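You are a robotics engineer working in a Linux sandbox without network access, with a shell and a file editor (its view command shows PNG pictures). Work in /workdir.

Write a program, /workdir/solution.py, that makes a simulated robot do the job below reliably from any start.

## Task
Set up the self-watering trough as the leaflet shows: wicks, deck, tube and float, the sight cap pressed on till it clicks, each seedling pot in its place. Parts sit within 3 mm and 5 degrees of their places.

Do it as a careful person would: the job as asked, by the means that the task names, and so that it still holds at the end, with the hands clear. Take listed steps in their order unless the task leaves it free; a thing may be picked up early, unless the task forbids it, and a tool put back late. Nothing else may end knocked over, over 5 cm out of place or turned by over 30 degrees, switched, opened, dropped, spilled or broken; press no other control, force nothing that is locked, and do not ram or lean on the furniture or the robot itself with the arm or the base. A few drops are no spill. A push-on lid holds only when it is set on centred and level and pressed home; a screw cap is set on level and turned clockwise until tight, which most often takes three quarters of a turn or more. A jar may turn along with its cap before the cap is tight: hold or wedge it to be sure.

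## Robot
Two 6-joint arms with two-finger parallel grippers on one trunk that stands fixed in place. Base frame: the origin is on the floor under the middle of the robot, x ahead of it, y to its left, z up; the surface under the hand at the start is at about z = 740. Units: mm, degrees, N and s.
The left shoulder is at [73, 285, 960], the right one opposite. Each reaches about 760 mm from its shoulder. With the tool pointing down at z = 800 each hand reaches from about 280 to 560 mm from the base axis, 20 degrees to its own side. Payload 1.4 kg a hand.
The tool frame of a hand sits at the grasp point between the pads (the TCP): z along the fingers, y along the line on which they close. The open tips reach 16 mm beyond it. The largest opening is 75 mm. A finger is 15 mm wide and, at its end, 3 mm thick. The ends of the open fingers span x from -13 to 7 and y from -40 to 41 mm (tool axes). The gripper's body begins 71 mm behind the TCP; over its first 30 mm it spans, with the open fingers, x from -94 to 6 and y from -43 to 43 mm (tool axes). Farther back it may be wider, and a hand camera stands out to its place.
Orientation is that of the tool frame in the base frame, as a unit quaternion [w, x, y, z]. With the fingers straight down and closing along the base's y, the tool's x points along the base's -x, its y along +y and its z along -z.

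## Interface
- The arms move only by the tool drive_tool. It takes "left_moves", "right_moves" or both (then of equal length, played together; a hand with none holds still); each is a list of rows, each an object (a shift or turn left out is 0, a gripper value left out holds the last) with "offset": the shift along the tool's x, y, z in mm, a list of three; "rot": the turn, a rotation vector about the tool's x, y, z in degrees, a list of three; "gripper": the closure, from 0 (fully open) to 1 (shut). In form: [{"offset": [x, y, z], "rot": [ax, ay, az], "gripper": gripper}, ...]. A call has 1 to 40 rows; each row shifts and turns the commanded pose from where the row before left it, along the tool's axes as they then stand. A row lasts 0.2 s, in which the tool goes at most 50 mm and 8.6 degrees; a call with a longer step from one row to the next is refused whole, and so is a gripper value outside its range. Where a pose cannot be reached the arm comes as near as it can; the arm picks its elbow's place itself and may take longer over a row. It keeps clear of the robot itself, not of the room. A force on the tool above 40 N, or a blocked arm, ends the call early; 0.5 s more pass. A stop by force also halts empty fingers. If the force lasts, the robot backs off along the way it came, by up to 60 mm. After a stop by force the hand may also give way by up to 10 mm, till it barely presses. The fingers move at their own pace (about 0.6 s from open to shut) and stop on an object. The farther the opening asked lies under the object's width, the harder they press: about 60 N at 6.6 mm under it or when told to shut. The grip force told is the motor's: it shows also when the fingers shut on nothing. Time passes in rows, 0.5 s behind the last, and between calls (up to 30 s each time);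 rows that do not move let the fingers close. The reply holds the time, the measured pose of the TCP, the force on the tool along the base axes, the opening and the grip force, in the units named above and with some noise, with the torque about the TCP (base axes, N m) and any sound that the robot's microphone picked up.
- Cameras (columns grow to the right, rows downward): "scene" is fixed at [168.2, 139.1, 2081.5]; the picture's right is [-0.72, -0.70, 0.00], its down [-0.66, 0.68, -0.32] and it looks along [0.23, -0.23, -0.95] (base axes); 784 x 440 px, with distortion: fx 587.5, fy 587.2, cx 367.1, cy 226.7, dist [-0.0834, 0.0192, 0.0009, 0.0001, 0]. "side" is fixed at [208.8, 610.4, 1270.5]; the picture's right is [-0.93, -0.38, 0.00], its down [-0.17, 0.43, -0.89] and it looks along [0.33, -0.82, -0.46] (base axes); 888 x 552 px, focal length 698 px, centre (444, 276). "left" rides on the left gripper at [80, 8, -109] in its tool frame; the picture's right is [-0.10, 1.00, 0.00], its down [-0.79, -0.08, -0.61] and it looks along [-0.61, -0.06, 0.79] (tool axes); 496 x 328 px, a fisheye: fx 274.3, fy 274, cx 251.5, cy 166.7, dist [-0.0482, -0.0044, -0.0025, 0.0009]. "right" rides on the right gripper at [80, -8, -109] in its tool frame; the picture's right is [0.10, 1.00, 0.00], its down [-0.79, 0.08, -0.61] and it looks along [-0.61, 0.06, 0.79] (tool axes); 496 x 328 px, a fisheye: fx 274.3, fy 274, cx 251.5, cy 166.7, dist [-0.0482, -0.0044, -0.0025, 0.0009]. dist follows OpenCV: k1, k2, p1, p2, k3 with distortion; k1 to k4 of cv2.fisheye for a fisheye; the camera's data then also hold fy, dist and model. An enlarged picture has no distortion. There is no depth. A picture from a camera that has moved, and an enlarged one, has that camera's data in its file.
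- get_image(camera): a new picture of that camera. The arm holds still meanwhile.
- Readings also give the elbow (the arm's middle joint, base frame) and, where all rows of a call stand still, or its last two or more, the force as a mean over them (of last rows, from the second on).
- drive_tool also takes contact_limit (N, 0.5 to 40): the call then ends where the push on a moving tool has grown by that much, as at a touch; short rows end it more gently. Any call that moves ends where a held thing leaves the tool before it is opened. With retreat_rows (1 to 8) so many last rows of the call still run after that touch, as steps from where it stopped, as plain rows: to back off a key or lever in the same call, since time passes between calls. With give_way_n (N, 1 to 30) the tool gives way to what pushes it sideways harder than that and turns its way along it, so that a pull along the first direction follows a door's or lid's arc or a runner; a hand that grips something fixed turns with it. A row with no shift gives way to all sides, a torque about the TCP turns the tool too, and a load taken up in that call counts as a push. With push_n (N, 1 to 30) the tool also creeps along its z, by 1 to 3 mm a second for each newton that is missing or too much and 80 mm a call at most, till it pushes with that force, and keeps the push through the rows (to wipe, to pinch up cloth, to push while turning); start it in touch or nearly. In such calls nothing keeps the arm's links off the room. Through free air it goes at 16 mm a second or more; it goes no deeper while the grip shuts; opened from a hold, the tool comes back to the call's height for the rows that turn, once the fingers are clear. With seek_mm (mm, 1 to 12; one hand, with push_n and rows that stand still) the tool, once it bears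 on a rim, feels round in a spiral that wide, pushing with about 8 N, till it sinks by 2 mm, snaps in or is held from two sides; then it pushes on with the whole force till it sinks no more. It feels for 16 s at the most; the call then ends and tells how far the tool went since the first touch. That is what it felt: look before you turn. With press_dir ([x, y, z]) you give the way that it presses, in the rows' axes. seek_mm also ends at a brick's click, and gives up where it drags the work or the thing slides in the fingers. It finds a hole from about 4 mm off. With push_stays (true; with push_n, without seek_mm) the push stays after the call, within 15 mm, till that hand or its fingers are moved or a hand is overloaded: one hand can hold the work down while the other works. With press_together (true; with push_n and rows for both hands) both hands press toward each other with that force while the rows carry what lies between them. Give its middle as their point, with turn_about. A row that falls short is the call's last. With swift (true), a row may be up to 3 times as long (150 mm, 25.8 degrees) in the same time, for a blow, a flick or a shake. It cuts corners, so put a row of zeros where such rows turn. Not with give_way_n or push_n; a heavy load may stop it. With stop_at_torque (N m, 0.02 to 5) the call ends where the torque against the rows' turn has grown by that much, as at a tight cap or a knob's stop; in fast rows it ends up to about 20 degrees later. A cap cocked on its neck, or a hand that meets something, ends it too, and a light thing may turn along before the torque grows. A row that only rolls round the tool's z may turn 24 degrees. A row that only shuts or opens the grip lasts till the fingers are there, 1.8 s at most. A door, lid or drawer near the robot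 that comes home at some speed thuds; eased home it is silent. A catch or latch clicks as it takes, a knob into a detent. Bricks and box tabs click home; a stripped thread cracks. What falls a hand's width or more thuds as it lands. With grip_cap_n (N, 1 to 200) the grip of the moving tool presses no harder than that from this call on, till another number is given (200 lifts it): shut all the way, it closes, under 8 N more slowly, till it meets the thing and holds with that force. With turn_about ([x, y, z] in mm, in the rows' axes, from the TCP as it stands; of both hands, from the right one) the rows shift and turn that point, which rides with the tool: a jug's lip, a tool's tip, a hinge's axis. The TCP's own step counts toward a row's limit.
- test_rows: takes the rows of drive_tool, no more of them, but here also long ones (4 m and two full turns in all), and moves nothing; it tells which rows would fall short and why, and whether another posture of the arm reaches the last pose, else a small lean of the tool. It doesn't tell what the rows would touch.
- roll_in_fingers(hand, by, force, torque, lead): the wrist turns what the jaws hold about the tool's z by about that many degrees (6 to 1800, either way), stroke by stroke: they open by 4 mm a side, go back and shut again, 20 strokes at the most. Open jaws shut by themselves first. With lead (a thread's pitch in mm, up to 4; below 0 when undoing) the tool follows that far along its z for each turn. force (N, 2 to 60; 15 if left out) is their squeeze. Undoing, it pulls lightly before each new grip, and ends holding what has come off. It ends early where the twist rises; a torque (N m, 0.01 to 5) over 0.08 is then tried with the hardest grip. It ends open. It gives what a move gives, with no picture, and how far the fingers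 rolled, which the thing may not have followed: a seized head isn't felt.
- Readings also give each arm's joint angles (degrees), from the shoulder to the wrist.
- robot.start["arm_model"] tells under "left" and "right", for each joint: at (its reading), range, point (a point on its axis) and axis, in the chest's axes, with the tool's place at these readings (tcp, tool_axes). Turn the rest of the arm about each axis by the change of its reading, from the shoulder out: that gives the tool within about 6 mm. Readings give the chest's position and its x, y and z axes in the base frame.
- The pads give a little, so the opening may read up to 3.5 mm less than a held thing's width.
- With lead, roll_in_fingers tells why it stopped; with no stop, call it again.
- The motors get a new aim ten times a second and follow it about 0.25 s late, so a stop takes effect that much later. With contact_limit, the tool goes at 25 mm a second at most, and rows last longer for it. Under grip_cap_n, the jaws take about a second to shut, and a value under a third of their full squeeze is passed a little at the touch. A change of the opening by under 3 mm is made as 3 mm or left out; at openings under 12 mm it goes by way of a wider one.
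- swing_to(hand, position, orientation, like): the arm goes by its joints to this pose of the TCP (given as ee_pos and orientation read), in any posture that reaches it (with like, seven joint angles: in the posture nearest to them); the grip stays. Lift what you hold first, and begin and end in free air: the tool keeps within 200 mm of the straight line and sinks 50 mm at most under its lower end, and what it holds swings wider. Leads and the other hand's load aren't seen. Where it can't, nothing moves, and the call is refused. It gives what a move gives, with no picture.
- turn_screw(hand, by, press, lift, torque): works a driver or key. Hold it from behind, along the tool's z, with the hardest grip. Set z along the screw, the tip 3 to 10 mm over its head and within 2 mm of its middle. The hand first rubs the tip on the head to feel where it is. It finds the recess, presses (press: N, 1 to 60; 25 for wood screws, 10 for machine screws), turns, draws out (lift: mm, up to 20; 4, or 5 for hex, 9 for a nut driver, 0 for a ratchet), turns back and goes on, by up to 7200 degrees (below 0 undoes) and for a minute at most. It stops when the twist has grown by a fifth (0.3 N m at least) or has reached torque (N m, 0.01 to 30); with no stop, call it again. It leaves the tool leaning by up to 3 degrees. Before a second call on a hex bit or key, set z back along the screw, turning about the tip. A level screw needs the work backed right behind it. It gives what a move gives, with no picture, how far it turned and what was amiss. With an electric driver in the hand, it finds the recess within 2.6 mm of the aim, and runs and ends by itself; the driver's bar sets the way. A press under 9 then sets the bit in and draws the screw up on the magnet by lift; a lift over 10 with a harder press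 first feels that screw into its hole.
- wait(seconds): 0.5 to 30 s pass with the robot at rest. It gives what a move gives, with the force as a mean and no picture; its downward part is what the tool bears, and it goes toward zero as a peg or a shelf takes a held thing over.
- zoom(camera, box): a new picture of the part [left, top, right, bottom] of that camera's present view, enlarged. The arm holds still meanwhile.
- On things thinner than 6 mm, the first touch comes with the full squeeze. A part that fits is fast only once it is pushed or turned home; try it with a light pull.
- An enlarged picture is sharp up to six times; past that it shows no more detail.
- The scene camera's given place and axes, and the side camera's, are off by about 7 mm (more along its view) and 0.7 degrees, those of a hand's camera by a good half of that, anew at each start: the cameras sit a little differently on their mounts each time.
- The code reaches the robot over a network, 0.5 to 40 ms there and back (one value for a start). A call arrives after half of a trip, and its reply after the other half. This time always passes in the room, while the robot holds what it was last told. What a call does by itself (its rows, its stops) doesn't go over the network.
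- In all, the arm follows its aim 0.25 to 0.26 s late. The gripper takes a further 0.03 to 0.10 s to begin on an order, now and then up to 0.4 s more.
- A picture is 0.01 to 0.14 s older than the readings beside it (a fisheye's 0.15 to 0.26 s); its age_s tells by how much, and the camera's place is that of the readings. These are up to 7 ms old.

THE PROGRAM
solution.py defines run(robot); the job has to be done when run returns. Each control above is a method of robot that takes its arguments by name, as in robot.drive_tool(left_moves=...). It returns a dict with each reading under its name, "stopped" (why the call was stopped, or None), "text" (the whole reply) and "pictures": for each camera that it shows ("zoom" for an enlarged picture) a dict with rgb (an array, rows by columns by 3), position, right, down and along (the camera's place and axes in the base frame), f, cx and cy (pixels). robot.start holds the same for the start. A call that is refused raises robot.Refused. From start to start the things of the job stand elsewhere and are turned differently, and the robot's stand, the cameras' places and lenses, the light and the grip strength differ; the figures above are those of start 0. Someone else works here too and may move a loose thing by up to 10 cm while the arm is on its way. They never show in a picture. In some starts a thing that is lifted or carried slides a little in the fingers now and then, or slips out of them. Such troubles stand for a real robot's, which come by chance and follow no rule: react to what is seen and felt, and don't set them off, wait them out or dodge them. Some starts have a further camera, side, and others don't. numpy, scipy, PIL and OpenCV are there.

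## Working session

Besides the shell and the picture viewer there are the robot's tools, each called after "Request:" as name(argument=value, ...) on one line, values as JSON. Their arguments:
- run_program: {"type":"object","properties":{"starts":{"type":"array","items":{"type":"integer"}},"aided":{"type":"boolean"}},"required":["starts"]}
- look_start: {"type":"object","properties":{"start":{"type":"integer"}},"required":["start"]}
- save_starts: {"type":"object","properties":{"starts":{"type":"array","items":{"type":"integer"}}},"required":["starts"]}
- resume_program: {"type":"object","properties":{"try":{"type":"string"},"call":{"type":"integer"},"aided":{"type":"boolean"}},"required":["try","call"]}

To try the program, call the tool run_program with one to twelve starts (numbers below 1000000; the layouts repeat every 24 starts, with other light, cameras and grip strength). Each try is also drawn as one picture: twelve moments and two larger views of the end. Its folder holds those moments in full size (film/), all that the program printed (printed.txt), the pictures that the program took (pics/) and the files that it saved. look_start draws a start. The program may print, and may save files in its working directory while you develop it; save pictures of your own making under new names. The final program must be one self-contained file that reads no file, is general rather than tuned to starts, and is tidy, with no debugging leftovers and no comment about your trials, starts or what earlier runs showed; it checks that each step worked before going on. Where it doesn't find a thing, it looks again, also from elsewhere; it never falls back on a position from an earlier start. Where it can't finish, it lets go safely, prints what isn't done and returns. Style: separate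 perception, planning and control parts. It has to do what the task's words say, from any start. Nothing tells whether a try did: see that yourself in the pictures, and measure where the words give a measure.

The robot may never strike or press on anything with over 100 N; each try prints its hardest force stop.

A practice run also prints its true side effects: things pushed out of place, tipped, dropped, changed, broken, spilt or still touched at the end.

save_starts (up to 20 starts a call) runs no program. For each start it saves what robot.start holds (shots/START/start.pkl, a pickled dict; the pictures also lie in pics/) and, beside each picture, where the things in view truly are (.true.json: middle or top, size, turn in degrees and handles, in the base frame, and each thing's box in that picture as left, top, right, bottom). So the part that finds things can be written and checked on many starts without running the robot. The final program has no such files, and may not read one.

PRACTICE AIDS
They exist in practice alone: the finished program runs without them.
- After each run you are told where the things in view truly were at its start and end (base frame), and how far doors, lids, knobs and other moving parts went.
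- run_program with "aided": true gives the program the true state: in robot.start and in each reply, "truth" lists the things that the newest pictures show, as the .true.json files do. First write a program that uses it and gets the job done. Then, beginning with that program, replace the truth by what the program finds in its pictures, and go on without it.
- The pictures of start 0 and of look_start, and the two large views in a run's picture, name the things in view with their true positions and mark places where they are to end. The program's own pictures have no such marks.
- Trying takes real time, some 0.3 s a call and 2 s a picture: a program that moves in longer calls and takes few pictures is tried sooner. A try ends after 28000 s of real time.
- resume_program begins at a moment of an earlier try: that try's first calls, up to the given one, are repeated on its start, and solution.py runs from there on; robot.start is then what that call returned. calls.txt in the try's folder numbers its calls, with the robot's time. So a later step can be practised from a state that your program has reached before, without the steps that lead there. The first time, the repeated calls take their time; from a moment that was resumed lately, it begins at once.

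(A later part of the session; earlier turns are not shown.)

Request:
run_program(starts=[405106,795153,887622,771312,90427,744029])

```text
start 405106: the program ran to its end; ended at 632 s after 411 calls; force stops 0; side effects: none; picture: runs/060_start405106/film.png
truly, at the start (base frame, mm): watering trough middle [622.0, -101.0, 771.0], turned 120.0 degrees; clay wick middle [656.0, 110.0, 758.0], turned -166.0 degrees; clay wick middle [390.0, -123.0, 758.0], turned 3.0 degrees; clay wick middle [369.0, -294.0, 758.0], turned -87.0 degrees; pot deck middle [539.0, 251.0, 754.0], turned -173.0 degrees; level tube middle [498.0, 92.0, 775.0], turned -72.0 degrees; level float middle [467.0, -161.0, 789.0], turned -80.0 degrees; pink seedling pot middle [456.0, -295.0, 787.0], turned -76.0 degrees; yellow seedling pot middle [452.0, -457.0, 787.0], turned -145.0 degrees; blue seedling pot middle [537.0, -339.0, 787.0], turned 37.0 degrees; sight cap middle [712.0, -318.0, 755.0], turned -94.0 degrees; parts block middle [459.0, -118.0, 748.0], turned -80.0 degrees; address label middle [563.0, 440.0, 815.0], turned -90.0 degrees; plant carton right bottom flap middle [436.0, 635.0, 744.0], turned to -0.0 degrees (shut 90.0, open 0.0); label feeder middle [589.0, 440.0, 777.0], turned -90.0 degrees; plant carton back bottom flap middle [432.0, 670.0, 751.0], turned to 0.0 degrees (shut 90.0, open 0.0)
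truly, at the end (base frame, mm): watering trough middle [622.0, -101.0, 771.0], turned 120.0 degrees; clay wick middle [670.0, -186.0, 766.0], turned 174.0 degrees; clay wick middle [641.0, -136.0, 766.0], turned 3.0 degrees; clay wick middle [601.0, -66.0, 766.0], turned -67.0 degrees; pot deck middle [621.0, -102.0, 804.0], turned 120.0 degrees; level tube middle [574.0, -16.0, 783.0], turned -86.0 degrees; level float middle [573.0, -16.0, 792.0], turned -70.0 degrees; pink seedling pot middle [669.0, -188.0, 812.0], turned -16.0 degrees; yellow seedling pot middle [641.0, -137.0, 812.0], turned -154.0 degrees; blue seedling pot middle [600.0, -66.0, 812.0], turned 57.0 degrees; sight cap middle [574.0, -16.0, 835.0], turned 177.0 degrees; plant carton right bottom flap middle [436.0, 635.0, 744.0], turned to -0.0 degrees (shut 90.0, open 0.0); valve wheel middle [448.0, -565.0, 753.0], turned -90.0 degrees; plant carton back bottom flap middle [432.0, 670.0, 751.0], turned to 0.0 degrees (shut 90.0, open 0.0)
truly, parts that move: plant carton right bottom flap turns from 90 (shut) to 0 (open) degrees: -0 at the start, -0 to -0 on the way, -0 at the end; plant carton back bottom flap turns from 90 (shut) to 0 (open) degrees: 0 at the start, 0 to 0 on the way, 0 at the end; plant carton right wall turns from 90 (shut) to 0 (open) degrees: 2 at the start, 2 to 2 on the way, 2 at the end
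Trouble: the deck isn't where it was
The trough is set up.

start 795153: the program ran to its end; ended at 592 s after 382 calls; force stops 0; side effects: none; picture: runs/060_start795153/film.png
truly, at the start (base frame, mm): watering trough middle [468.0, -188.0, 771.0], turned 78.0 degrees; clay wick middle [348.0, -364.0, 758.0], turned 121.0 degrees; clay wick middle [492.0, 11.0, 758.0], turned -14.0 degrees; clay wick middle [567.0, -169.0, 758.0], turned -166.0 degrees; pot deck middle [502.0, 156.0, 754.0], turned -28.0 degrees; level tube middle [357.0, -265.0, 775.0], turned 88.0 degrees; level float middle [358.0, -163.0, 789.0], turned -90.0 degrees; pink seedling pot middle [502.0, -495.0, 787.0], turned 125.0 degrees; yellow seedling pot middle [613.0, -284.0, 787.0], turned 21.0 degrees; blue seedling pot middle [348.0, -446.0, 787.0], turned 154.0 degrees; sight cap middle [625.0, -155.0, 755.0], turned -97.0 degrees; parts block middle [358.0, -120.0, 748.0], turned -90.0 degrees; filter screen middle [438.0, -565.0, 757.0], turned -90.0 degrees; valve wheel middle [348.0, -615.0, 753.0], turned -90.0 degrees; filter bowl middle [533.0, -580.0, 767.0], turned -90.0 degrees; address label middle [463.0, 390.0, 815.0], turned -90.0 degrees
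truly, at the end (base frame, mm): watering trough middle [468.0, -188.0, 771.0], turned 78.0 degrees; clay wick middle [459.0, -227.0, 766.0], turned 142.0 degrees; clay wick middle [447.0, -284.0, 766.0], turned -46.0 degrees; clay wick middle [476.0, -149.0, 766.0], turned -156.0 degrees; pot deck middle [467.0, -187.0, 804.0], turned 78.0 degrees; level tube middle [489.0, -92.0, 783.0], turned 105.0 degrees; level float middle [488.0, -92.0, 792.0], turned -88.0 degrees; pink seedling pot middle [447.0, -284.0, 812.0], turned 65.0 degrees; yellow seedling pot middle [457.0, -227.0, 812.0], turned 61.0 degrees; blue seedling pot middle [477.0, -150.0, 812.0], turned -127.0 degrees; sight cap middle [489.0, -92.0, 835.0], turned 133.0 degrees; plant carton back bottom flap middle [332.0, 620.0, 751.0], turned to 0.0 degrees (shut 90.0, open 0.0); plant carton right bottom flap middle [336.0, 585.0, 744.0], turned to -0.0 degrees (shut 90.0, open 0.0); valve wheel middle [348.0, -615.0, 753.0], turned -90.0 degrees; pressure gauge middle [358.0, -700.0, 755.0], turned -65.0 degrees; plant carton front bottom flap middle [332.0, 770.0, 742.0], turned to 0.0 degrees (shut 90.0, open 0.0)
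truly, parts that move: plant carton back bottom flap turns from 90 (shut) to 0 (open) degrees: 0 at the start, 0 to 0 on the way, 0 at the end; plant carton right bottom flap turns from 90 (shut) to 0 (open) degrees: -0 at the start, -0 to -0 on the way, -0 at the end; plant carton right wall turns from 90 (shut) to 0 (open) degrees: 2 at the start, 2 to 2 on the way, 2 at the end; plant carton front bottom flap turns from 90 (shut) to 0 (open) degrees: 0 at the start, 0 to 0 on the way, 0 at the end
Trouble: the deck isn't where it was
The trough is set up.

start 887622: the program ran to its end; ended at 488 s after 344 calls; force stops 0; side effects: none; picture: runs/060_start887622/film.png
truly, at the start (base frame, mm): watering trough middle [666.0, 240.0, 771.0], turned 103.0 degrees; clay wick middle [387.0, 462.0, 758.0], turned 103.0 degrees; clay wick middle [406.0, 417.0, 758.0], turned 111.0 degrees; clay wick middle [443.0, 173.0, 758.0], turned 122.0 degrees; pot deck middle [590.0, 607.0, 754.0], turned -140.0 degrees; level tube middle [466.0, 45.0, 775.0], turned 31.0 degrees; level float middle [471.0, 289.0, 789.0], turned -86.0 degrees; pink seedling pot middle [547.0, 237.0, 787.0], turned -89.0 degrees; yellow seedling pot middle [659.0, 7.0, 787.0], turned -138.0 degrees; blue seedling pot middle [389.0, 207.0, 787.0], turned -79.0 degrees; sight cap middle [538.0, 127.0, 755.0], turned -5.0 degrees; valve wheel middle [448.0, -165.0, 753.0], turned -90.0 degrees; filter screen middle [538.0, -115.0, 757.0], turned -90.0 degrees; pressure gauge middle [458.0, -250.0, 755.0], turned -65.0 degrees; parts block middle [468.0, 331.0, 748.0], turned -86.0 degrees; filter bowl middle [633.0, -130.0, 767.0], turned -90.0 degrees
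truly, at the end (base frame, mm): watering trough middle [666.0, 240.0, 771.0], turned 103.0 degrees; clay wick middle [675.0, 201.0, 766.0], turned 81.0 degrees; clay wick middle [657.0, 279.0, 766.0], turned 82.0 degrees; clay wick middle [689.0, 145.0, 766.0], turned 72.0 degrees; pot deck middle [666.0, 240.0, 804.0], turned 103.0 degrees; level tube middle [645.0, 336.0, 783.0], turned 63.0 degrees; level float middle [644.0, 336.0, 792.0], turned -78.0 degrees; pink seedling pot middle [688.0, 144.0, 812.0], turned -49.0 degrees; yellow seedling pot middle [675.0, 200.0, 812.0], turned -157.0 degrees; blue seedling pot middle [658.0, 280.0, 812.0], turned -49.0 degrees; sight cap middle [645.0, 336.0, 835.0], turned 165.0 degrees
The trough is set up.

start 771312: the program ran to its end; ended at 427 s after 295 calls; force stops 0; side effects: none; picture: runs/060_start771312/film.png
truly, at the start (base frame, mm): watering trough middle [565.0, -209.0, 771.0], turned 99.0 degrees; clay wick middle [480.0, -399.0, 758.0], turned 22.0 degrees; clay wick middle [291.0, -140.0, 758.0], turned -75.0 degrees; clay wick middle [305.0, -390.0, 758.0], turned 104.0 degrees; pot deck middle [433.0, 70.0, 754.0], turned -140.0 degrees; level tube middle [456.0, -248.0, 775.0], turned -76.0 degrees; level float middle [358.0, -213.0, 789.0], turned -90.0 degrees; pink seedling pot middle [286.0, -218.0, 787.0], turned -53.0 degrees; yellow seedling pot middle [540.0, -454.0, 787.0], turned -31.0 degrees; blue seedling pot middle [455.0, -121.0, 787.0], turned -169.0 degrees; sight cap middle [434.0, -324.0, 755.0], turned -20.0 degrees; parts block middle [358.0, -170.0, 748.0], turned -90.0 degrees; filter screen middle [438.0, -615.0, 757.0], turned -90.0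 degrees; address label middle [463.0, 340.0, 815.0], turned -90.0 degrees; valve wheel middle [348.0, -665.0, 753.0], turned -90.0 degrees
truly, at the end (base frame, mm): watering trough middle [565.0, -209.0, 771.0], turned 99.0 degrees; clay wick middle [580.0, -306.0, 766.0], turned 33.0 degrees; clay wick middle [572.0, -249.0, 766.0], turned -114.0 degrees; clay wick middle [559.0, -170.0, 766.0], turned 155.0 degrees; pot deck middle [564.0, -210.0, 804.0], turned 99.0 degrees; level tube middle [550.0, -112.0, 783.0], turned -66.0 degrees; level float middle [550.0, -112.0, 792.0], turned -89.0 degrees; pink seedling pot middle [580.0, -307.0, 812.0], turned -162.0 degrees; yellow seedling pot middle [571.0, -250.0, 812.0], turned -51.0 degrees; blue seedling pot middle [558.0, -171.0, 812.0], turned -119.0 degrees; sight cap middle [550.0, -112.0, 835.0], turned -148.0 degrees; plant carton back bottom flap middle [332.0, 570.0, 751.0], turned to 0.0 degrees (shut 90.0, open 0.0); valve wheel middle [348.0, -665.0, 753.0], turned -90.0 degrees; plant carton right bottom flap middle [336.0, 535.0, 744.0], turned to -0.0 degrees (shut 90.0, open 0.0); plant carton front bottom flap middle [332.0, 720.0, 742.0], turned to 0.0 degrees (shut 90.0, open 0.0); pressure gauge middle [358.0, -750.0, 755.0], turned -65.0 degrees
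truly, parts that move: plant carton back bottom flap turns from 90 (shut) to 0 (open) degrees: 0 at the start, 0 to 0 on the way, 0 at the end; plant carton right bottom flap turns from 90 (shut) to 0 (open) degrees: -0 at the start, -0 to -0 on the way, -0 at the end; plant carton front bottom flap turns from 90 (shut) to 0 (open) degrees: 0 at the start, 0 to 0 on the way, 0 at the end; plant carton left bottom flap turns from 90 (shut) to 0 (open) degrees: 0 at the start, 0 to 0 on the way, 0 at the end
The trough is set up.

start 90427: the program ran to its end; ended at 538 s after 360 calls; force stops 0; side effects: none; picture: runs/060_start90427/film.png
truly, at the start (base frame, mm): watering trough middle [675.0, -133.0, 771.0], turned 97.0 degrees; clay wick middle [552.0, -255.0, 758.0], turned 4.0 degrees; clay wick middle [453.0, -256.0, 758.0], turned -146.0 degrees; clay wick middle [586.0, 45.0, 758.0], turned -34.0 degrees; pot deck middle [571.0, 164.0, 754.0], turned 3.0 degrees; level tube middle [518.0, 32.0, 775.0], turned 178.0 degrees; level float middle [444.0, -132.0, 789.0], turned -92.0 degrees; pink seedling pot middle [459.0, -358.0, 787.0], turned 10.0 degrees; yellow seedling pot middle [446.0, -458.0, 787.0], turned -127.0 degrees; blue seedling pot middle [554.0, -322.0, 787.0], turned 167.0 degrees; sight cap middle [374.0, -48.0, 755.0], turned 62.0 degrees; address label middle [563.0, 440.0, 815.0], turned -90.0 degrees; parts block middle [445.0, -89.0, 748.0], turned -92.0 degrees; plant carton right bottom flap middle [436.0, 635.0, 744.0], turned to -0.0 degrees (shut 90.0, open 0.0); label feeder middle [589.0, 440.0, 777.0], turned -90.0 degrees; plant carton back bottom flap middle [432.0, 670.0, 751.0], turned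 to 0.0 degrees (shut 90.0, open 0.0)
truly, at the end (base frame, mm): watering trough middle [675.0, -133.0, 771.0], turned 97.0 degrees; clay wick middle [680.0, -172.0, 766.0], turned 19.0 degrees; clay wick middle [687.0, -230.0, 766.0], turned -145.0 degrees; clay wick middle [670.0, -94.0, 766.0], turned -95.0 degrees; pot deck middle [674.0, -133.0, 804.0], turned 97.0 degrees; level tube middle [663.0, -35.0, 783.0], turned 172.0 degrees; level float middle [662.0, -36.0, 792.0], turned -90.0 degrees; pink seedling pot middle [686.0, -230.0, 812.0], turned 41.0 degrees; yellow seedling pot middle [681.0, -174.0, 812.0], turned -60.0 degrees; blue seedling pot middle [669.0, -93.0, 812.0], turned 168.0 degrees; sight cap middle [663.0, -35.0, 835.0], turned 152.0 degrees; plant carton right bottom flap middle [436.0, 635.0, 744.0], turned to -0.0 degrees (shut 90.0, open 0.0); plant carton back bottom flap middle [432.0, 670.0, 751.0], turned to 0.0 degrees (shut 90.0, open 0.0)
truly, parts that move: plant carton right bottom flap turns from 90 (shut) to 0 (open) degrees: -0 at the start, -0 to -0 on the way, -0 at the end; plant carton back bottom flap turns from 90 (shut) to 0 (open) degrees: 0 at the start, 0 to 0 on the way, 0 at the end
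The trough is set up.

start 744029: the program ran to its end; ended at 460 s after 308 calls; force stops 0; side effects: none; picture: runs/060_start744029/film.png
truly, at the start (base frame, mm): watering trough middle [492.0, -89.0, 771.0], turned 91.0 degrees; clay wick middle [360.0, -334.0, 758.0], turned 29.0 degrees; clay wick middle [600.0, -108.0, 758.0], turned -74.0 degrees; clay wick middle [465.0, -322.0, 758.0], turned 50.0 degrees; pot deck middle [403.0, 181.0, 754.0], turned 140.0 degrees; level tube middle [470.0, -411.0, 775.0], turned 95.0 degrees; level float middle [275.0, -111.0, 789.0], turned -96.0 degrees; pink seedling pot middle [278.0, -390.0, 787.0], turned 141.0 degrees; yellow seedling pot middle [371.0, -397.0, 787.0], turned -145.0 degrees; blue seedling pot middle [368.0, -126.0, 787.0], turned -124.0 degrees; sight cap middle [380.0, -36.0, 755.0], turned 133.0 degrees; parts block middle [280.0, -68.0, 748.0], turned -96.0 degrees; address label middle [413.0, 390.0, 815.0], turned -90.0 degrees; label feeder middle [439.0, 390.0, 777.0], turned -90.0 degrees; filter screen middle [388.0, -565.0, 757.0], turned -90.0 degrees
truly, at the end (base frame, mm): watering trough middle [492.0, -89.0, 771.0], turned 91.0 degrees; clay wick middle [491.0, -48.0, 766.0], turned -32.0 degrees; clay wick middle [494.0, -187.0, 766.0], turned -95.0 degrees; clay wick middle [493.0, -128.0, 766.0], turned 70.0 degrees; pot deck middle [492.0, -89.0, 804.0], turned 91.0 degrees; level tube middle [490.0, 10.0, 783.0], turned 154.0 degrees; level float middle [490.0, 9.0, 792.0], turned -70.0 degrees; pink seedling pot middle [495.0, -186.0, 812.0], turned 131.0 degrees; yellow seedling pot middle [494.0, -128.0, 812.0], turned -173.0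 degrees; blue seedling pot middle [491.0, -50.0, 812.0], turned -95.0 degrees; sight cap middle [490.0, 10.0, 835.0], turned -139.0 degrees; plant carton back bottom flap middle [282.0, 620.0, 751.0], turned to 0.0 degrees (shut 90.0, open 0.0); plant carton right bottom flap middle [286.0, 585.0, 744.0], turned to -0.0 degrees (shut 90.0, open 0.0); valve wheel middle [298.0, -615.0, 753.0], turned -90.0 degrees; pressure gauge middle [308.0, -700.0, 755.0], turned -65.0 degrees; plant carton back wall middle [376.0, 620.0, 751.0], turned to 178.0 degrees (shut 90.0, open 0.0)
truly, parts that move: plant carton back bottom flap turns from 90 (shut) to 0 (open) degrees: 0 at the start, 0 to 0 on the way, 0 at the end; plant carton right bottom flap turns from 90 (shut) to 0 (open) degrees: -0 at the start, -0 to -0 on the way, -0 at the end; plant carton back wall turns from 90 (shut) to 0 (open) degrees: 178 at the start, 178 to 178 on the way, 178 at the end; plant carton right wall turns from 90 (shut) to 0 (open) degrees: 2 at the start, 2 to 2 on the way, 2 at the end
Trouble: the deck isn't where it was
The trough is set up.
```

```bash
cd /workdir; ls runs/060_start405106; grep -rl "truly" runs/060_start405106 2>/dev/null | head; sed -n '/^class Seat/,/^class /p' src/*.py | head -90
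cat > dev/t65.py <<'E'
import glob,re,numpy as np
R=[]
for f in sorted(glob.glob('/workdir/runs/0[45]*/out.txt')):
    az=None
    for l in open(f):
        m=re.match(r'insert \[.*?\] az (\S+) tilt (\S+) at .* drop (\d+) gap (\S+)',l)
        if m: az,tilt,drop,gap=map(float,m.groups()); low=None
        m=re.search(r'lower c\d+ -> \w+ to \S+ w\S+ rel \[(.*?)\]',l)
        if m: low=np.array(m.group(1).split(),float)
        m=re.search(r'sits c\d+ -> True (\w+ pot) rel \[(.*?)\]',l)
        if m and az is not None and gap>45:
            r=np.array(m.group(2).split(),float); a=np.radians(az); d=np.array([np.cos(a),np.sin(a)]); s=np.array([-d[1],d[0]])
            R.append((drop,tilt,r[:2]@d,r[:2]@s,np.hypot(*r[:2]),low[:2]@d,low[:2]@s)); az=None
R=np.array(R); print(len(R)); np.set_printoptions(precision=2,suppress=True)
for d in np.unique(R[:,0]): k=R[:,0]==d; print('drop',d,k.sum(),'mean',R[k,1:].mean(0),'sd',R[k,2:].std(0))
print(np.percentile(R[:,4],[50,90,99]), np.corrcoef(R[:,2],R[:,5])[0,1], np.corrcoef(R[:,3],R[:,6])[0,1])
E
python3 dev/t65.py
```

```text
calls.txt
film
film.png
pics
printed.txt
solution.py
runs/060_start405106/solution.py
class Seat:
    """A part's place in the thing that guides it there.

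    `gates` are the heights over that place at which the part's foot meets an opening, of which one may be `snug`;
    `drops` are the heights at which it may be let go, each with a penalty.
    """

    def __init__(self, guide, x, z, gates, rise, play, drops, snug=None):
        self.guide, self.local, self.gates, self.snug = guide, frame(None, (x, 0, z)), gates, snug
        self.rise, self.play, self.drops = rise, play, drops

    @property
    def pose(self):
        return self.guide.pose @ self.local

    def sites(self):
        return [Site(shifted(self.pose, drop * UP), self.rise - drop, self.play, penalty, self, drop)
                for drop, penalty in self.drops]

    def outline(self, thing):
        """Points round the held part and what shows the place that it is to enter."""
        if self.guide.kind is TROUGH:
            return self.guide.corners
        mouth = [apply(self.pose, ring_points(thing.kind.radius + 12, self.gates[0] + dz, n=8)) for dz in (-20, 0)]
        return np.vstack([thing.corners, *mouth])

    def offset(self, thing):
        """How far the part's foot, or either end of a long part, is off to the side."""
        feet = np.array([(0, 0, 0)] if thing.kind.round else [(-125, 0, 0), (125, 0, 0)])
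        return np.hypot(*(apply(inv(self.pose) @ thing.pose, feet) - feet).T[:2]).max()

    def lean(self, thing):
        return angle_between(self.pose[:3, 2], thing.pose[:3, 2])

    def height(self, thing):
        return (inv(self.pose) @ thing.pose)[2, 3]

    def holds(self, thing):
        """Whether the part sits in this place."""
        middle = apply(inv(self.pose) @ thing.pose, thing.kind.shape.centre) - thing.kind.shape.centre
        return np.linalg.norm(middle) < 3.0 and self.lean(thing) < (5.0 if thing.kind.round else 1.5)


class Hop:
198
drop 1.0 63 mean [28.6   0.44 -0.16  0.92  0.52 -0.03] sd [0.62 0.68 0.47 0.88 0.88]
drop 5.0 91 mean [30.99  0.28 -0.17  0.89  0.51 -0.02] sd [0.58 0.74 0.44 0.89 0.96]
drop 10.0 30 mean [41.03  0.16 -0.08  0.81  0.19 -0.46] sd [0.64 0.66 0.48 0.86 1.01]
drop 17.0 14 mean [41.93  0.71 -0.27  1.    0.86  0.09] sd [0.57 0.56 0.46 0.9  0.64]
[0.87 1.55 1.96] 0.4506678781012718 0.3464076009349554
```

View /workdir/runs/060_start405106/film.png

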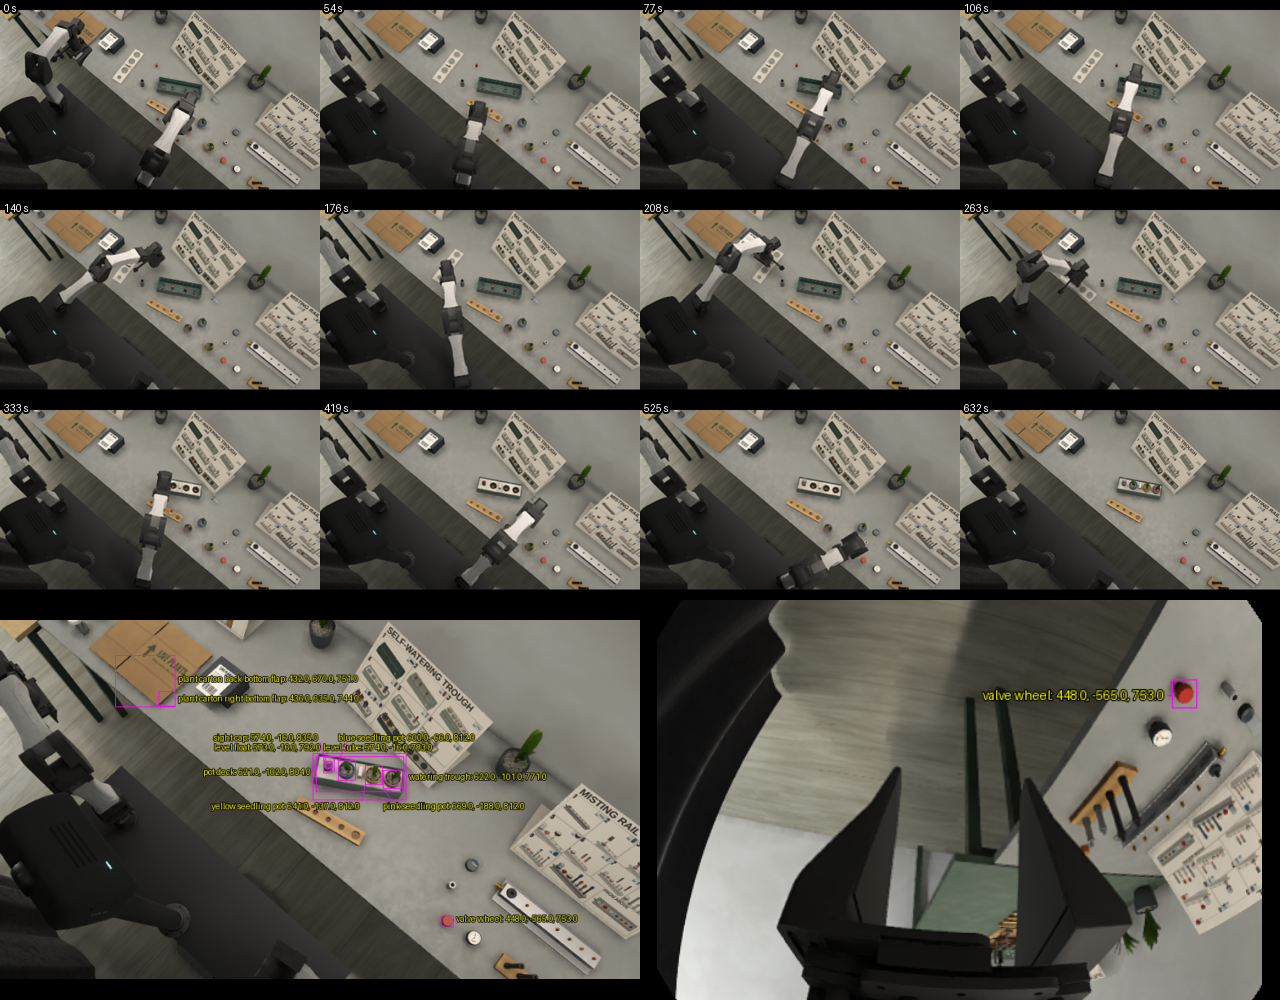

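Request:
run_program(starts=[152134,234261,471488,837887,146825,29402])

```text
start 152134: the program ran to its end; ended at 539 s after 335 calls; force stops 0; side effects: none; picture: runs/061_start152134/film.png
truly, at the start (base frame, mm): watering trough middle [488.0, -240.0, 771.0], turned -90.0 degrees; clay wick middle [260.0, -388.0, 758.0], turned 62.0 degrees; clay wick middle [420.0, -227.0, 758.0], turned -177.0 degrees; clay wick middle [219.0, -141.0, 758.0], turned -130.0 degrees; pot deck middle [395.0, 2.0, 754.0], turned -170.0 degrees; level tube middle [260.0, -333.0, 775.0], turned -87.0 degrees; level float middle [355.0, -244.0, 789.0], turned -89.0 degrees; pink seedling pot middle [340.0, -387.0, 787.0], turned 2.0 degrees; yellow seedling pot middle [603.0, -571.0, 787.0], turned -146.0 degrees; blue seedling pot middle [307.0, -504.0, 787.0], turned 108.0 degrees; sight cap middle [575.0, -317.0, 755.0], turned 94.0 degrees; parts block middle [354.0, -201.0, 748.0], turned -89.0 degrees; filter screen middle [388.0, -665.0, 757.0], turned -90.0 degrees; address label middle [413.0, 290.0, 815.0], turned -90.0 degrees; valve wheel middle [298.0, -715.0, 753.0], turned -90.0 degrees; label feeder middle [439.0, 290.0, 777.0], turned -90.0 degrees
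truly, at the end (base frame, mm): watering trough middle [488.0, -240.0, 771.0], turned -90.0 degrees; clay wick middle [488.0, -142.0, 766.0], turned 151.0 degrees; clay wick middle [488.0, -281.0, 766.0], turned -167.0 degrees; clay wick middle [487.0, -200.0, 766.0], turned -41.0 degrees; pot deck middle [487.0, -240.0, 804.0], turned -90.0 degrees; level tube middle [489.0, -338.0, 783.0], turned -84.0 degrees; level float middle [488.0, -337.0, 792.0], turned -99.0 degrees; pink seedling pot middle [487.0, -141.0, 812.0], turned 73.0 degrees; yellow seedling pot middle [487.0, -200.0, 812.0], turned -56.0 degrees; blue seedling pot middle [486.0, -281.0, 812.0], turned -152.0 degrees; sight cap middle [489.0, -338.0, 835.0], turned -134.0 degrees; plant carton back bottom flap middle [282.0, 520.0, 751.0], turned to 0.0 degrees (shut 90.0, open 0.0); plant carton right bottom flap middle [286.0, 485.0, 744.0], turned to -0.0 degrees (shut 90.0, open 0.0); valve wheel middle [298.0, -715.0, 753.0], turned -90.0 degrees; plant carton back wall middle [376.0, 520.0, 751.0], turned to 178.0 degrees (shut 90.0, open 0.0); plant carton right wall middle [376.0, 485.0, 744.0], turned to 2.0 degrees (shut 90.0, open 0.0)
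truly, parts that move: plant carton back bottom flap turns from 90 (shut) to 0 (open) degrees: 0 at the start, 0 to 0 on the way, 0 at the end; plant carton right bottom flap turns from 90 (shut) to 0 (open) degrees: -0 at the start, -0 to -0 on the way, -0 at the end; plant carton back wall turns from 90 (shut) to 0 (open) degrees: 178 at the start, 178 to 178 on the way, 178 at the end; plant carton right wall turns from 90 (shut) to 0 (open) degrees: 2 at the start, 2 to 2 on the way, 2 at the end
The trough is set up.

start 234261: the program ran to its end; ended at 543 s after 364 calls; force stops 0; side effects: none; picture: runs/061_start234261/film.png
truly, at the start (base frame, mm): watering trough middle [588.0, -140.0, 771.0], turned -90.0 degrees; clay wick middle [478.0, -48.0, 758.0], turned 115.0 degrees; clay wick middle [326.0, -171.0, 758.0], turned -164.0 degrees; clay wick middle [573.0, -304.0, 758.0], turned 23.0 degrees; pot deck middle [499.0, 184.0, 754.0], turned 117.0 degrees; level tube middle [681.0, -329.0, 775.0], turned 58.0 degrees; level float middle [383.0, -123.0, 789.0], turned -98.0 degrees; pink seedling pot middle [491.0, -125.0, 787.0], turned 131.0 degrees; yellow seedling pot middle [411.0, -281.0, 787.0], turned 139.0 degrees; blue seedling pot middle [423.0, -519.0, 787.0], turned -42.0 degrees; sight cap middle [669.0, -257.0, 755.0], turned -118.0 degrees; parts block middle [389.0, -80.0, 748.0], turned -98.0 degrees; address label middle [513.0, 390.0, 815.0], turned -90.0 degrees
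truly, at the end (base frame, mm): watering trough middle [588.0, -140.0, 771.0], turned -90.0 degrees; clay wick middle [588.0, -100.0, 766.0], turned 78.0 degrees; clay wick middle [588.0, -181.0, 766.0], turned 176.0 degrees; clay wick middle [588.0, -43.0, 766.0], turned -46.0 degrees; pot deck middle [587.0, -140.0, 804.0], turned -90.0 degrees; level tube middle [588.0, -239.0, 783.0], turned 58.0 degrees; level float middle [588.0, -238.0, 792.0], turned -120.0 degrees; pink seedling pot middle [588.0, -41.0, 812.0], turned 121.0 degrees; yellow seedling pot middle [586.0, -99.0, 812.0], turned -165.0 degrees; blue seedling pot middle [587.0, -180.0, 812.0], turned 48.0 degrees; sight cap middle [588.0, -239.0, 835.0], turned -135.0 degrees; plant carton back bottom flap middle [382.0, 620.0, 751.0], turned to 0.0 degrees (shut 90.0, open 0.0); plant carton right bottom flap middle [386.0, 585.0, 744.0], turned to -0.0 degrees (shut 90.0, open 0.0); valve wheel middle [398.0, -615.0, 753.0], turned -90.0 degrees; pressure gauge middle [408.0, -700.0, 755.0], turned -65.0 degrees
truly, parts that move: plant carton back bottom flap turns from 90 (shut) to 0 (open) degrees: 0 at the start, 0 to 0 on the way, 0 at the end; plant carton right bottom flap turns from 90 (shut) to 0 (open) degrees: -0 at the start, -0 to -0 on the way, -0 at the end; plant carton right wall turns from 90 (shut) to 0 (open) degrees: 2 at the start, 2 to 2 on the way, 2 at the end; plant carton right top flap turns from 90 (shut) to 0 (open) degrees: -0 at the start, -0 to -0 on the way, -0 at the end
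Trouble: the yellow pot isn't where it was
The trough is set up.

start 471488: the program ran to its end; ended at 512 s after 337 calls; force stops 0; side effects: none; picture: runs/061_start471488/film.png
truly, at the start (base frame, mm): watering trough middle [655.0, -66.0, 771.0], turned -83.0 degrees; clay wick middle [533.0, -176.0, 758.0], turned 1.0 degrees; clay wick middle [569.0, -94.0, 758.0], turned -131.0 degrees; clay wick middle [539.0, 110.0, 758.0], turned -37.0 degrees; pot deck middle [564.0, 192.0, 754.0], turned -6.0 degrees; level tube middle [570.0, -155.0, 775.0], turned -91.0 degrees; level float middle [451.0, -108.0, 789.0], turned -92.0 degrees; pink seedling pot middle [500.0, -375.0, 787.0], turned -45.0 degrees; yellow seedling pot middle [518.0, -273.0, 787.0], turned 25.0 degrees; blue seedling pot middle [393.0, -332.0, 787.0], turned -22.0 degrees; sight cap middle [432.0, -224.0, 755.0], turned 86.0 degrees; parts block middle [452.0, -65.0, 748.0], turned -92.0 degrees; valve wheel middle [448.0, -565.0, 753.0], turned -90.0 degrees; pressure gauge middle [458.0, -650.0, 755.0], turned -65.0 degrees; filter screen middle [538.0, -515.0, 757.0], turned -90.0 degrees; address label middle [563.0, 440.0, 815.0], turned -90.0 degrees
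truly, at the end (base frame, mm): watering trough middle [655.0, -66.0, 771.0], turned -83.0 degrees; clay wick middle [651.0, -27.0, 766.0], turned -9.0 degrees; clay wick middle [643.0, 32.0, 766.0], turned -94.0 degrees; clay wick middle [661.0, -106.0, 766.0], turned -69.0 degrees; pot deck middle [655.0, -66.0, 804.0], turned -82.0 degrees; level tube middle [669.0, -163.0, 783.0], turned -103.0 degrees; level float middle [668.0, -163.0, 792.0], turned -111.0 degrees; pink seedling pot middle [642.0, 31.0, 812.0], turned 5.0 degrees; yellow seedling pot middle [651.0, -27.0, 812.0], turned 25.0 degrees; blue seedling pot middle [660.0, -107.0, 812.0], turned -3.0 degrees; sight cap middle [669.0, -163.0, 835.0], turned -164.0 degrees; valve wheel middle [448.0, -565.0, 753.0], turned -90.0 degrees
truly, parts that move: plant carton right bottom flap turns from 90 (shut) to 0 (open) degrees: -0 at the start, -0 to -0 on the way, -0 at the end; plant carton back bottom flap turns from 90 (shut) to 0 (open) degrees: 0 at the start, 0 to 0 on the way, 0 at the end
The trough is set up.

start 837887: the program ran to its end; ended at 461 s after 313 calls; force stops 0; side effects: none; picture: runs/061_start837887/film.png
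truly, at the start (base frame, mm): watering trough middle [578.0, -163.0, 771.0], turned 94.0 degrees; clay wick middle [652.0, -141.0, 758.0], turned 115.0 degrees; clay wick middle [353.0, -231.0, 758.0], turned 121.0 degrees; clay wick middle [434.0, -379.0, 758.0], turned 127.0 degrees; pot deck middle [537.0, 92.0, 754.0], turned -14.0 degrees; level tube middle [475.0, -65.0, 775.0], turned -91.0 degrees; level float middle [442.0, -272.0, 789.0], turned -83.0 degrees; pink seedling pot middle [647.0, -377.0, 787.0], turned -180.0 degrees; yellow seedling pot middle [508.0, -532.0, 787.0], turned 25.0 degrees; blue seedling pot middle [559.0, -412.0, 787.0], turned -116.0 degrees; sight cap middle [356.0, -139.0, 755.0], turned -34.0 degrees; address label middle [513.0, 340.0, 815.0], turned -90.0 degrees; parts block middle [436.0, -229.0, 748.0], turned -83.0 degrees; plant carton right bottom flap middle [386.0, 535.0, 744.0], turned to -0.0 degrees (shut 90.0, open 0.0); label feeder middle [539.0, 340.0, 777.0], turned -90.0 degrees; plant carton back bottom flap middle [382.0, 570.0, 751.0], turned to 0.0 degrees (shut 90.0, open 0.0)
truly, at the end (base frame, mm): watering trough middle [578.0, -163.0, 771.0], turned 94.0 degrees; clay wick middle [575.0, -122.0, 766.0], turned 130.0 degrees; clay wick middle [581.0, -203.0, 766.0], turned 155.0 degrees; pot deck middle [577.0, -162.0, 804.0], turned 94.0 degrees; level tube middle [572.0, -64.0, 783.0], turned -112.0 degrees; level float middle [571.0, -64.0, 792.0], turned -62.0 degrees; pink seedling pot middle [584.0, -259.0, 812.0], turned -111.0 degrees; yellow seedling pot middle [580.0, -201.0, 812.0], turned 115.0 degrees; blue seedling pot middle [574.0, -121.0, 812.0], turned -46.0 degrees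; sight cap middle [572.0, -64.0, 835.0], turned -132.0 degrees; plant carton back bottom flap middle [382.0, 570.0, 751.0], turned to 0.0 degrees (shut 90.0, open 0.0); plant carton right bottom flap middle [386.0, 535.0, 744.0], turned to -0.0 degrees (shut 90.0, open 0.0); valve wheel middle [398.0, -665.0, 753.0], turned -90.0 degrees; plant carton front bottom flap middle [382.0, 720.0, 742.0], turned to 0.0 degrees (shut 90.0, open 0.0); plant carton left bottom flap middle [386.0, 755.0, 748.0], turned to 0.0 degrees (shut 90.0, open 0.0)
truly, parts that move: plant carton right bottom flap turns from 90 (shut) to 0 (open) degrees: -0 at the start, -0 to -0 on the way, -0 at the end; plant carton back bottom flap turns from 90 (shut) to 0 (open) degrees: 0 at the start, 0 to 0 on the way, 0 at the end; plant carton front bottom flap turns from 90 (shut) to 0 (open) degrees: 0 at the start, 0 to 0 on the way, 0 at the end; plant carton left bottom flap turns from 90 (shut) to 0 (open) degrees: 0 at the start, 0 to 0 on the way, 0 at the end; plant carton right wall turns from 90 (shut) to 0 (open) degrees: 2 at the start, 2 to 2 on the way, 2 at the end
The trough is set up.

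start 146825: the program ran to its end; ended at 510 s after 353 calls; force stops 0; side effects: none; picture: runs/061_start146825/film.png
truly, at the start (base frame, mm): watering trough middle [580.0, -103.0, 771.0], turned -95.0 degrees; clay wick middle [480.0, -30.0, 758.0], turned -87.0 degrees; clay wick middle [492.0, -82.0, 758.0], turned 146.0 degrees; clay wick middle [674.0, -178.0, 758.0], turned -100.0 degrees; pot deck middle [509.0, 217.0, 754.0], turned 76.0 degrees; level tube middle [471.0, -155.0, 775.0], turned 101.0 degrees; level float middle [408.0, -113.0, 789.0], turned -90.0 degrees; pink seedling pot middle [582.0, -387.0, 787.0], turned -135.0 degrees; yellow seedling pot middle [485.0, -313.0, 787.0], turned 10.0 degrees; blue seedling pot middle [374.0, -335.0, 787.0], turned 66.0 degrees; sight cap middle [345.0, 35.0, 755.0], turned -56.0 degrees; parts block middle [408.0, -70.0, 748.0], turned -90.0 degrees; filter screen middle [488.0, -515.0, 757.0], turned -90.0 degrees; valve wheel middle [398.0, -565.0, 753.0], turned -90.0 degrees
truly, at the end (base frame, mm): watering trough middle [580.0, -103.0, 771.0], turned -95.0 degrees; clay wick middle [576.0, -143.0, 766.0], turned -97.0 degrees; clay wick middle [583.0, -63.0, 766.0], turned 126.0 degrees; clay wick middle [589.0, -5.0, 766.0], turned -141.0 degrees; pot deck middle [580.0, -103.0, 804.0], turned -95.0 degrees; level tube middle [572.0, -200.0, 783.0], turned 92.0 degrees; level float middle [572.0, -201.0, 792.0], turned -108.0 degrees; pink seedling pot middle [588.0, -5.0, 812.0], turned -94.0 degrees; yellow seedling pot middle [583.0, -65.0, 812.0], turned 79.0 degrees; blue seedling pot middle [575.0, -143.0, 812.0], turned 146.0 degrees; sight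 cap middle [572.0, -200.0, 835.0], turned -168.0 degrees; valve wheel middle [398.0, -565.0, 753.0], turned -90.0 degrees; plant carton right bottom flap middle [386.0, 635.0, 744.0], turned to -0.0 degrees (shut 90.0, open 0.0); plant carton back bottom flap middle [382.0, 670.0, 751.0], turned to 0.0 degrees (shut 90.0, open 0.0); pressure gauge middle [408.0, -650.0, 755.0], turned -65.0 degrees
truly, parts that move: plant carton back bottom flap turns from 90 (shut) to 0 (open) degrees: 0 at the start, 0 to 0 on the way, 0 at the end; plant carton right bottom flap turns from 90 (shut) to 0 (open) degrees: -0 at the start, -0 to -0 on the way, -0 at the end
The trough is set up.

start 29402: the program ran to its end; ended at 550 s after 388 calls; force stops 0; side effects: none; picture: runs/061_start29402/film.png
truly, at the start (base frame, mm): watering trough middle [622.0, -163.0, 771.0], turned 82.0 degrees; clay wick middle [383.0, -256.0, 758.0], turned -21.0 degrees; clay wick middle [524.0, 191.0, 758.0], turned -82.0 degrees; clay wick middle [465.0, -14.0, 758.0], turned -134.0 degrees; pot deck middle [559.0, 102.0, 754.0], turned -7.0 degrees; level tube middle [454.0, -383.0, 775.0], turned 130.0 degrees; level float middle [363.0, -127.0, 789.0], turned -110.0 degrees; pink seedling pot middle [458.0, -299.0, 787.0], turned 131.0 degrees; yellow seedling pot middle [613.0, -428.0, 787.0], turned 59.0 degrees; blue seedling pot middle [503.0, -97.0, 787.0], turned -47.0 degrees; sight cap middle [509.0, -186.0, 755.0], turned 5.0 degrees; address label middle [513.0, 390.0, 815.0], turned -90.0 degrees; plant carton right bottom flap middle [386.0, 585.0, 744.0], turned to -0.0 degrees (shut 90.0, open 0.0); parts block middle [378.0, -86.0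, 748.0], turned -110.0 degrees; plant carton back bottom flap middle [382.0, 620.0, 751.0], turned to 0.0 degrees (shut 90.0, open 0.0); label feeder middle [539.0, 390.0, 777.0], turned -90.0 degrees
truly, at the end (base frame, mm): watering trough middle [622.0, -163.0, 771.0], turned 82.0 degrees; clay wick middle [608.0, -260.0, 766.0], turned -30.0 degrees; clay wick middle [627.0, -124.0, 766.0], turned -153.0 degrees; clay wick middle [615.0, -203.0, 766.0], turned -160.0 degrees; pot deck middle [622.0, -163.0, 804.0], turned 82.0 degrees; level tube middle [636.0, -65.0, 783.0], turned 180.0 degrees; level float middle [635.0, -66.0, 792.0], turned -123.0 degrees; pink seedling pot middle [609.0, -260.0, 812.0], turned -180.0 degrees; yellow seedling pot middle [617.0, -203.0, 812.0], turned 119.0 degrees; blue seedling pot middle [628.0, -125.0, 812.0], turned -17.0 degrees; sight cap middle [636.0, -65.0, 835.0], turned -125.0 degrees; valve wheel middle [398.0, -615.0, 753.0], turned -90.0 degrees; plant carton back bottom flap middle [382.0, 620.0, 751.0], turned to 0.0 degrees (shut 90.0, open 0.0); pressure gauge middle [408.0, -700.0, 755.0], turned -65.0 degrees
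truly, parts that move: plant carton right bottom flap turns from 90 (shut) to 0 (open) degrees: -0 at the start, -0 to -0 on the way, -0 at the end; plant carton back bottom flap turns from 90 (shut) to 0 (open) degrees: 0 at the start, 0 to 0 on the way, 0 at the end; plant carton right wall turns from 90 (shut) to 0 (open) degrees: 2 at the start, 2 to 2 on the way, 2 at the end
The trough is set up.
```

```bash
cd /workdir; cmp solution.py runs/061_start29402/solution.py && cmp solution.py runs/060_start405106/solution.py && echo same; python3 dev/lint.py; grep -n -i "start [0-9]\|trial\|debug\|run [0-9]" solution.py
python3 - <<'E'
import numpy as np
# trough x,y,yaw; wicks; deck; tube; float; cap; pink; yellow; blue
D={405106:((622,-101,120),[(670,-186),(641,-136),(601,-66)],(621,-102),(574,-16),(573,-16),(574,-16),(669,-188),(641,-137),(600,-66)),
795153:((468,-188,78),[(459,-227),(447,-284),(476,-149)],(467,-187),(489,-92),(488,-92),(489,-92),(447,-284),(457,-227),(477,-150)),
887622:((666,240,103),[(675,201),(657,279),(689,145)],(666,240),(645,336),(644,336),(645,336),(688,144),(675,200),(658,280)),
771312:((565,-209,99),[(580,-306),(572,-249),(559,-170)],(564,-210),(550,-112),(550,-112),(550,-112),(580,-307),(571,-250),(558,-171)),
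90427:((675,-133,97),[(680,-172),(687,-230),(670,-94)],(674,-133),(663,-35),(662,-36),(663,-35),(686,-230),(681,-174),(669,-93)),
744029:((492,-89,91),[(491,-48),(494,-187),(493,-128)],(492,-89),(490,10),(490,9),(490,10),(495,-186),(494,-128),(491,-50)),
152134:((488,-240,-90),[(488,-142),(488,-281),(487,-200)],(487,-240),(489,-338),(488,-337),(489,-338),(487,-141),(487,-200),(486,-281)),
234261:((588,-140,-90),[(588,-100),(588,-181),(588,-43)],(587,-140),(588,-239),(588,-238),(588,-239),(588,-41),(586,-99),(587,-180)),
471488:((655,-66,-83),[(651,-27),(643,32),(661,-106)],(655,-66),(669,-163),(668,-163),(669,-163),(642,31),(651,-27),(660,-107)),
837887:((578,-163,94),[(575,-122),(581,-203)],(577,-162),(572,-64),(571,-64),(572,-64),(584,-259),(580,-201),(574,-121)),
146825:((580,-103,-95),[(576,-143),(583,-63),(589,-5)],(580,-103),(572,-200),(572,-201),(572,-200),(588,-5),(583,-65),(575,-143)),
29402:((622,-163,82),[(608,-260),(627,-124),(615,-203)],(622,-163),(636,-65),(635,-66),(636,-65),(609,-260),(617,-203),(628,-125))}
for k,(t,w,*rest) in D.items():
    a=np.radians(t[2]); at=lambda x:np.array(t[:2])+x*np.array([np.cos(a),np.sin(a)])
    e=[min(np.linalg.norm(p-at(x)) for x in(-98,-40,40)) for p in w]+[np.linalg.norm(p-at(x)) for p,x in zip(rest,(0,98,98,98,-98,-40,40))]
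    print(k,'worst %.1f'%max(e))
E
python3 - <<'E'
import cv2,glob,numpy as np,os
fs=sorted(glob.glob('/workdir/runs/061_start837887/pics/*_zoom.png'),key=lambda f:int(os.path.basename(f).split('_')[0]))[22:46]
ims=[cv2.putText(cv2.resize(cv2.imread(f),(270,270)),os.path.basename(f)[:3],(4,16),0,.5,(0,255,255),1) for f in fs]
cv2.imwrite('/workdir/v/final_wicks.png',np.vstack([np.hstack(ims[i:i+6]) for i in range(0,24,6)]))
E
```

```text
same
2604 lines; longest 120 triple blanks 0
405106 worst 2.9
795153 worst 2.7
887622 worst 1.4
771312 worst 1.7
90427 worst 1.7
744029 worst 1.6
152134 worst 2.2
234261 worst 2.2
471488 worst 2.1
837887 worst 2.4
146825 worst 1.9
29402 worst 1.7
```

View /workdir/v/final_wicks.png

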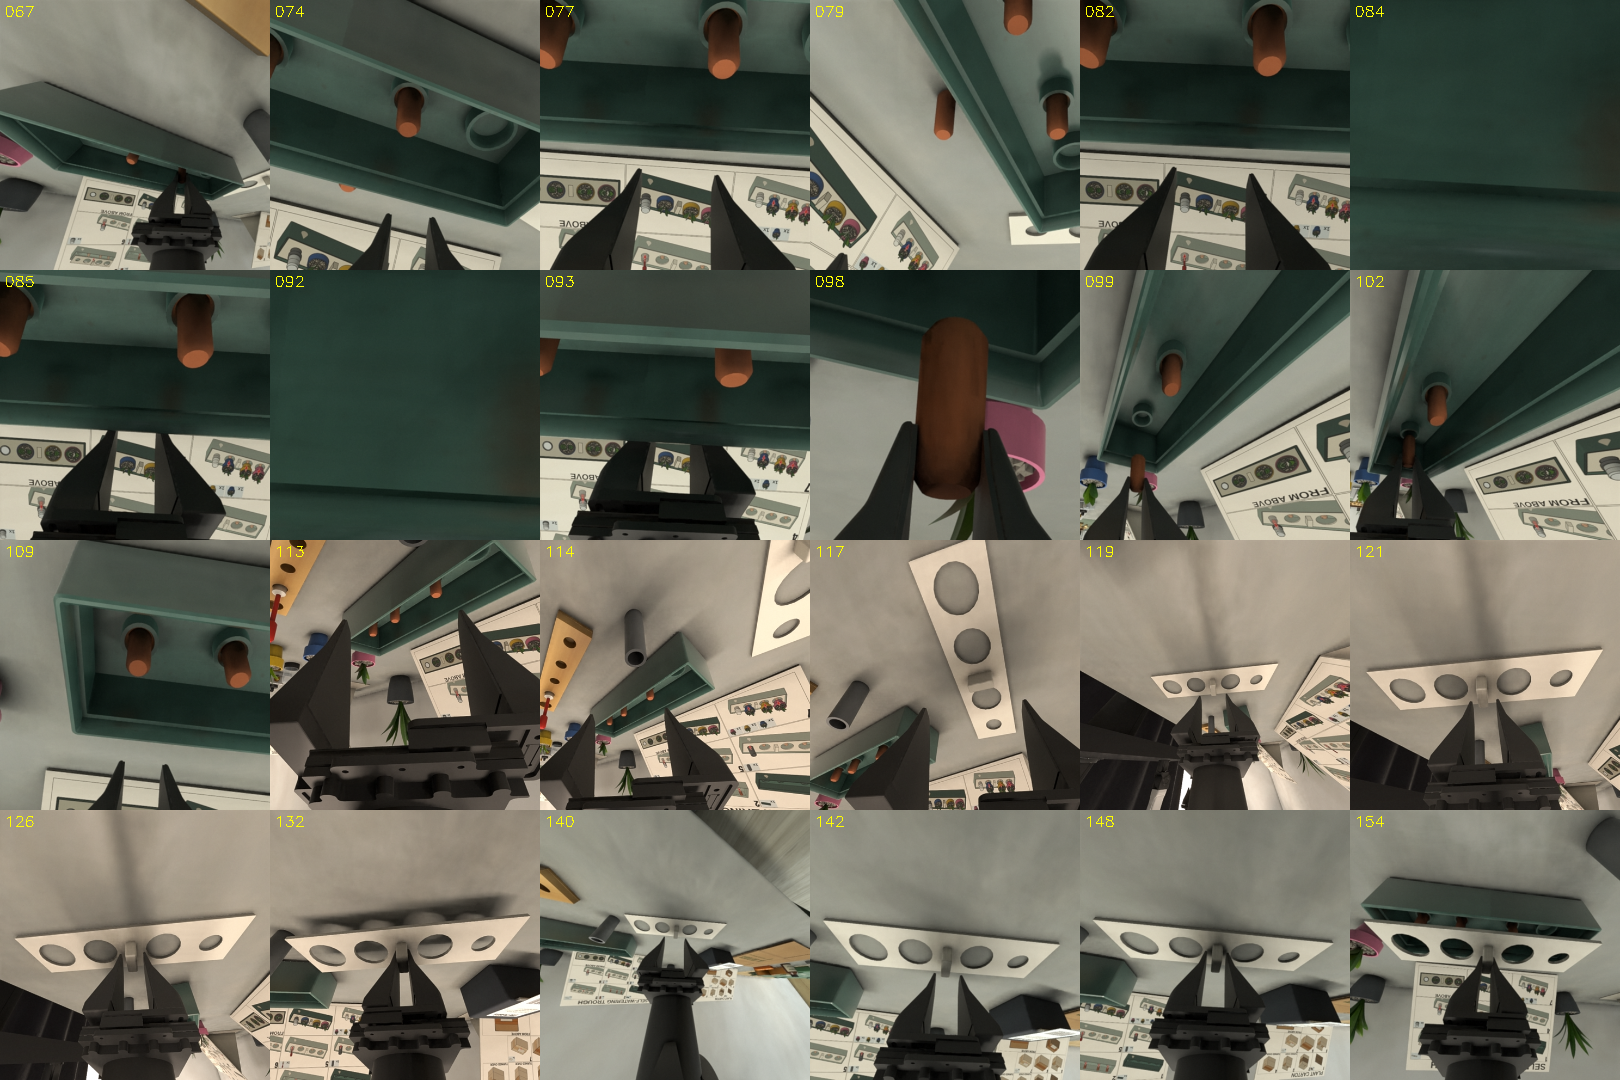

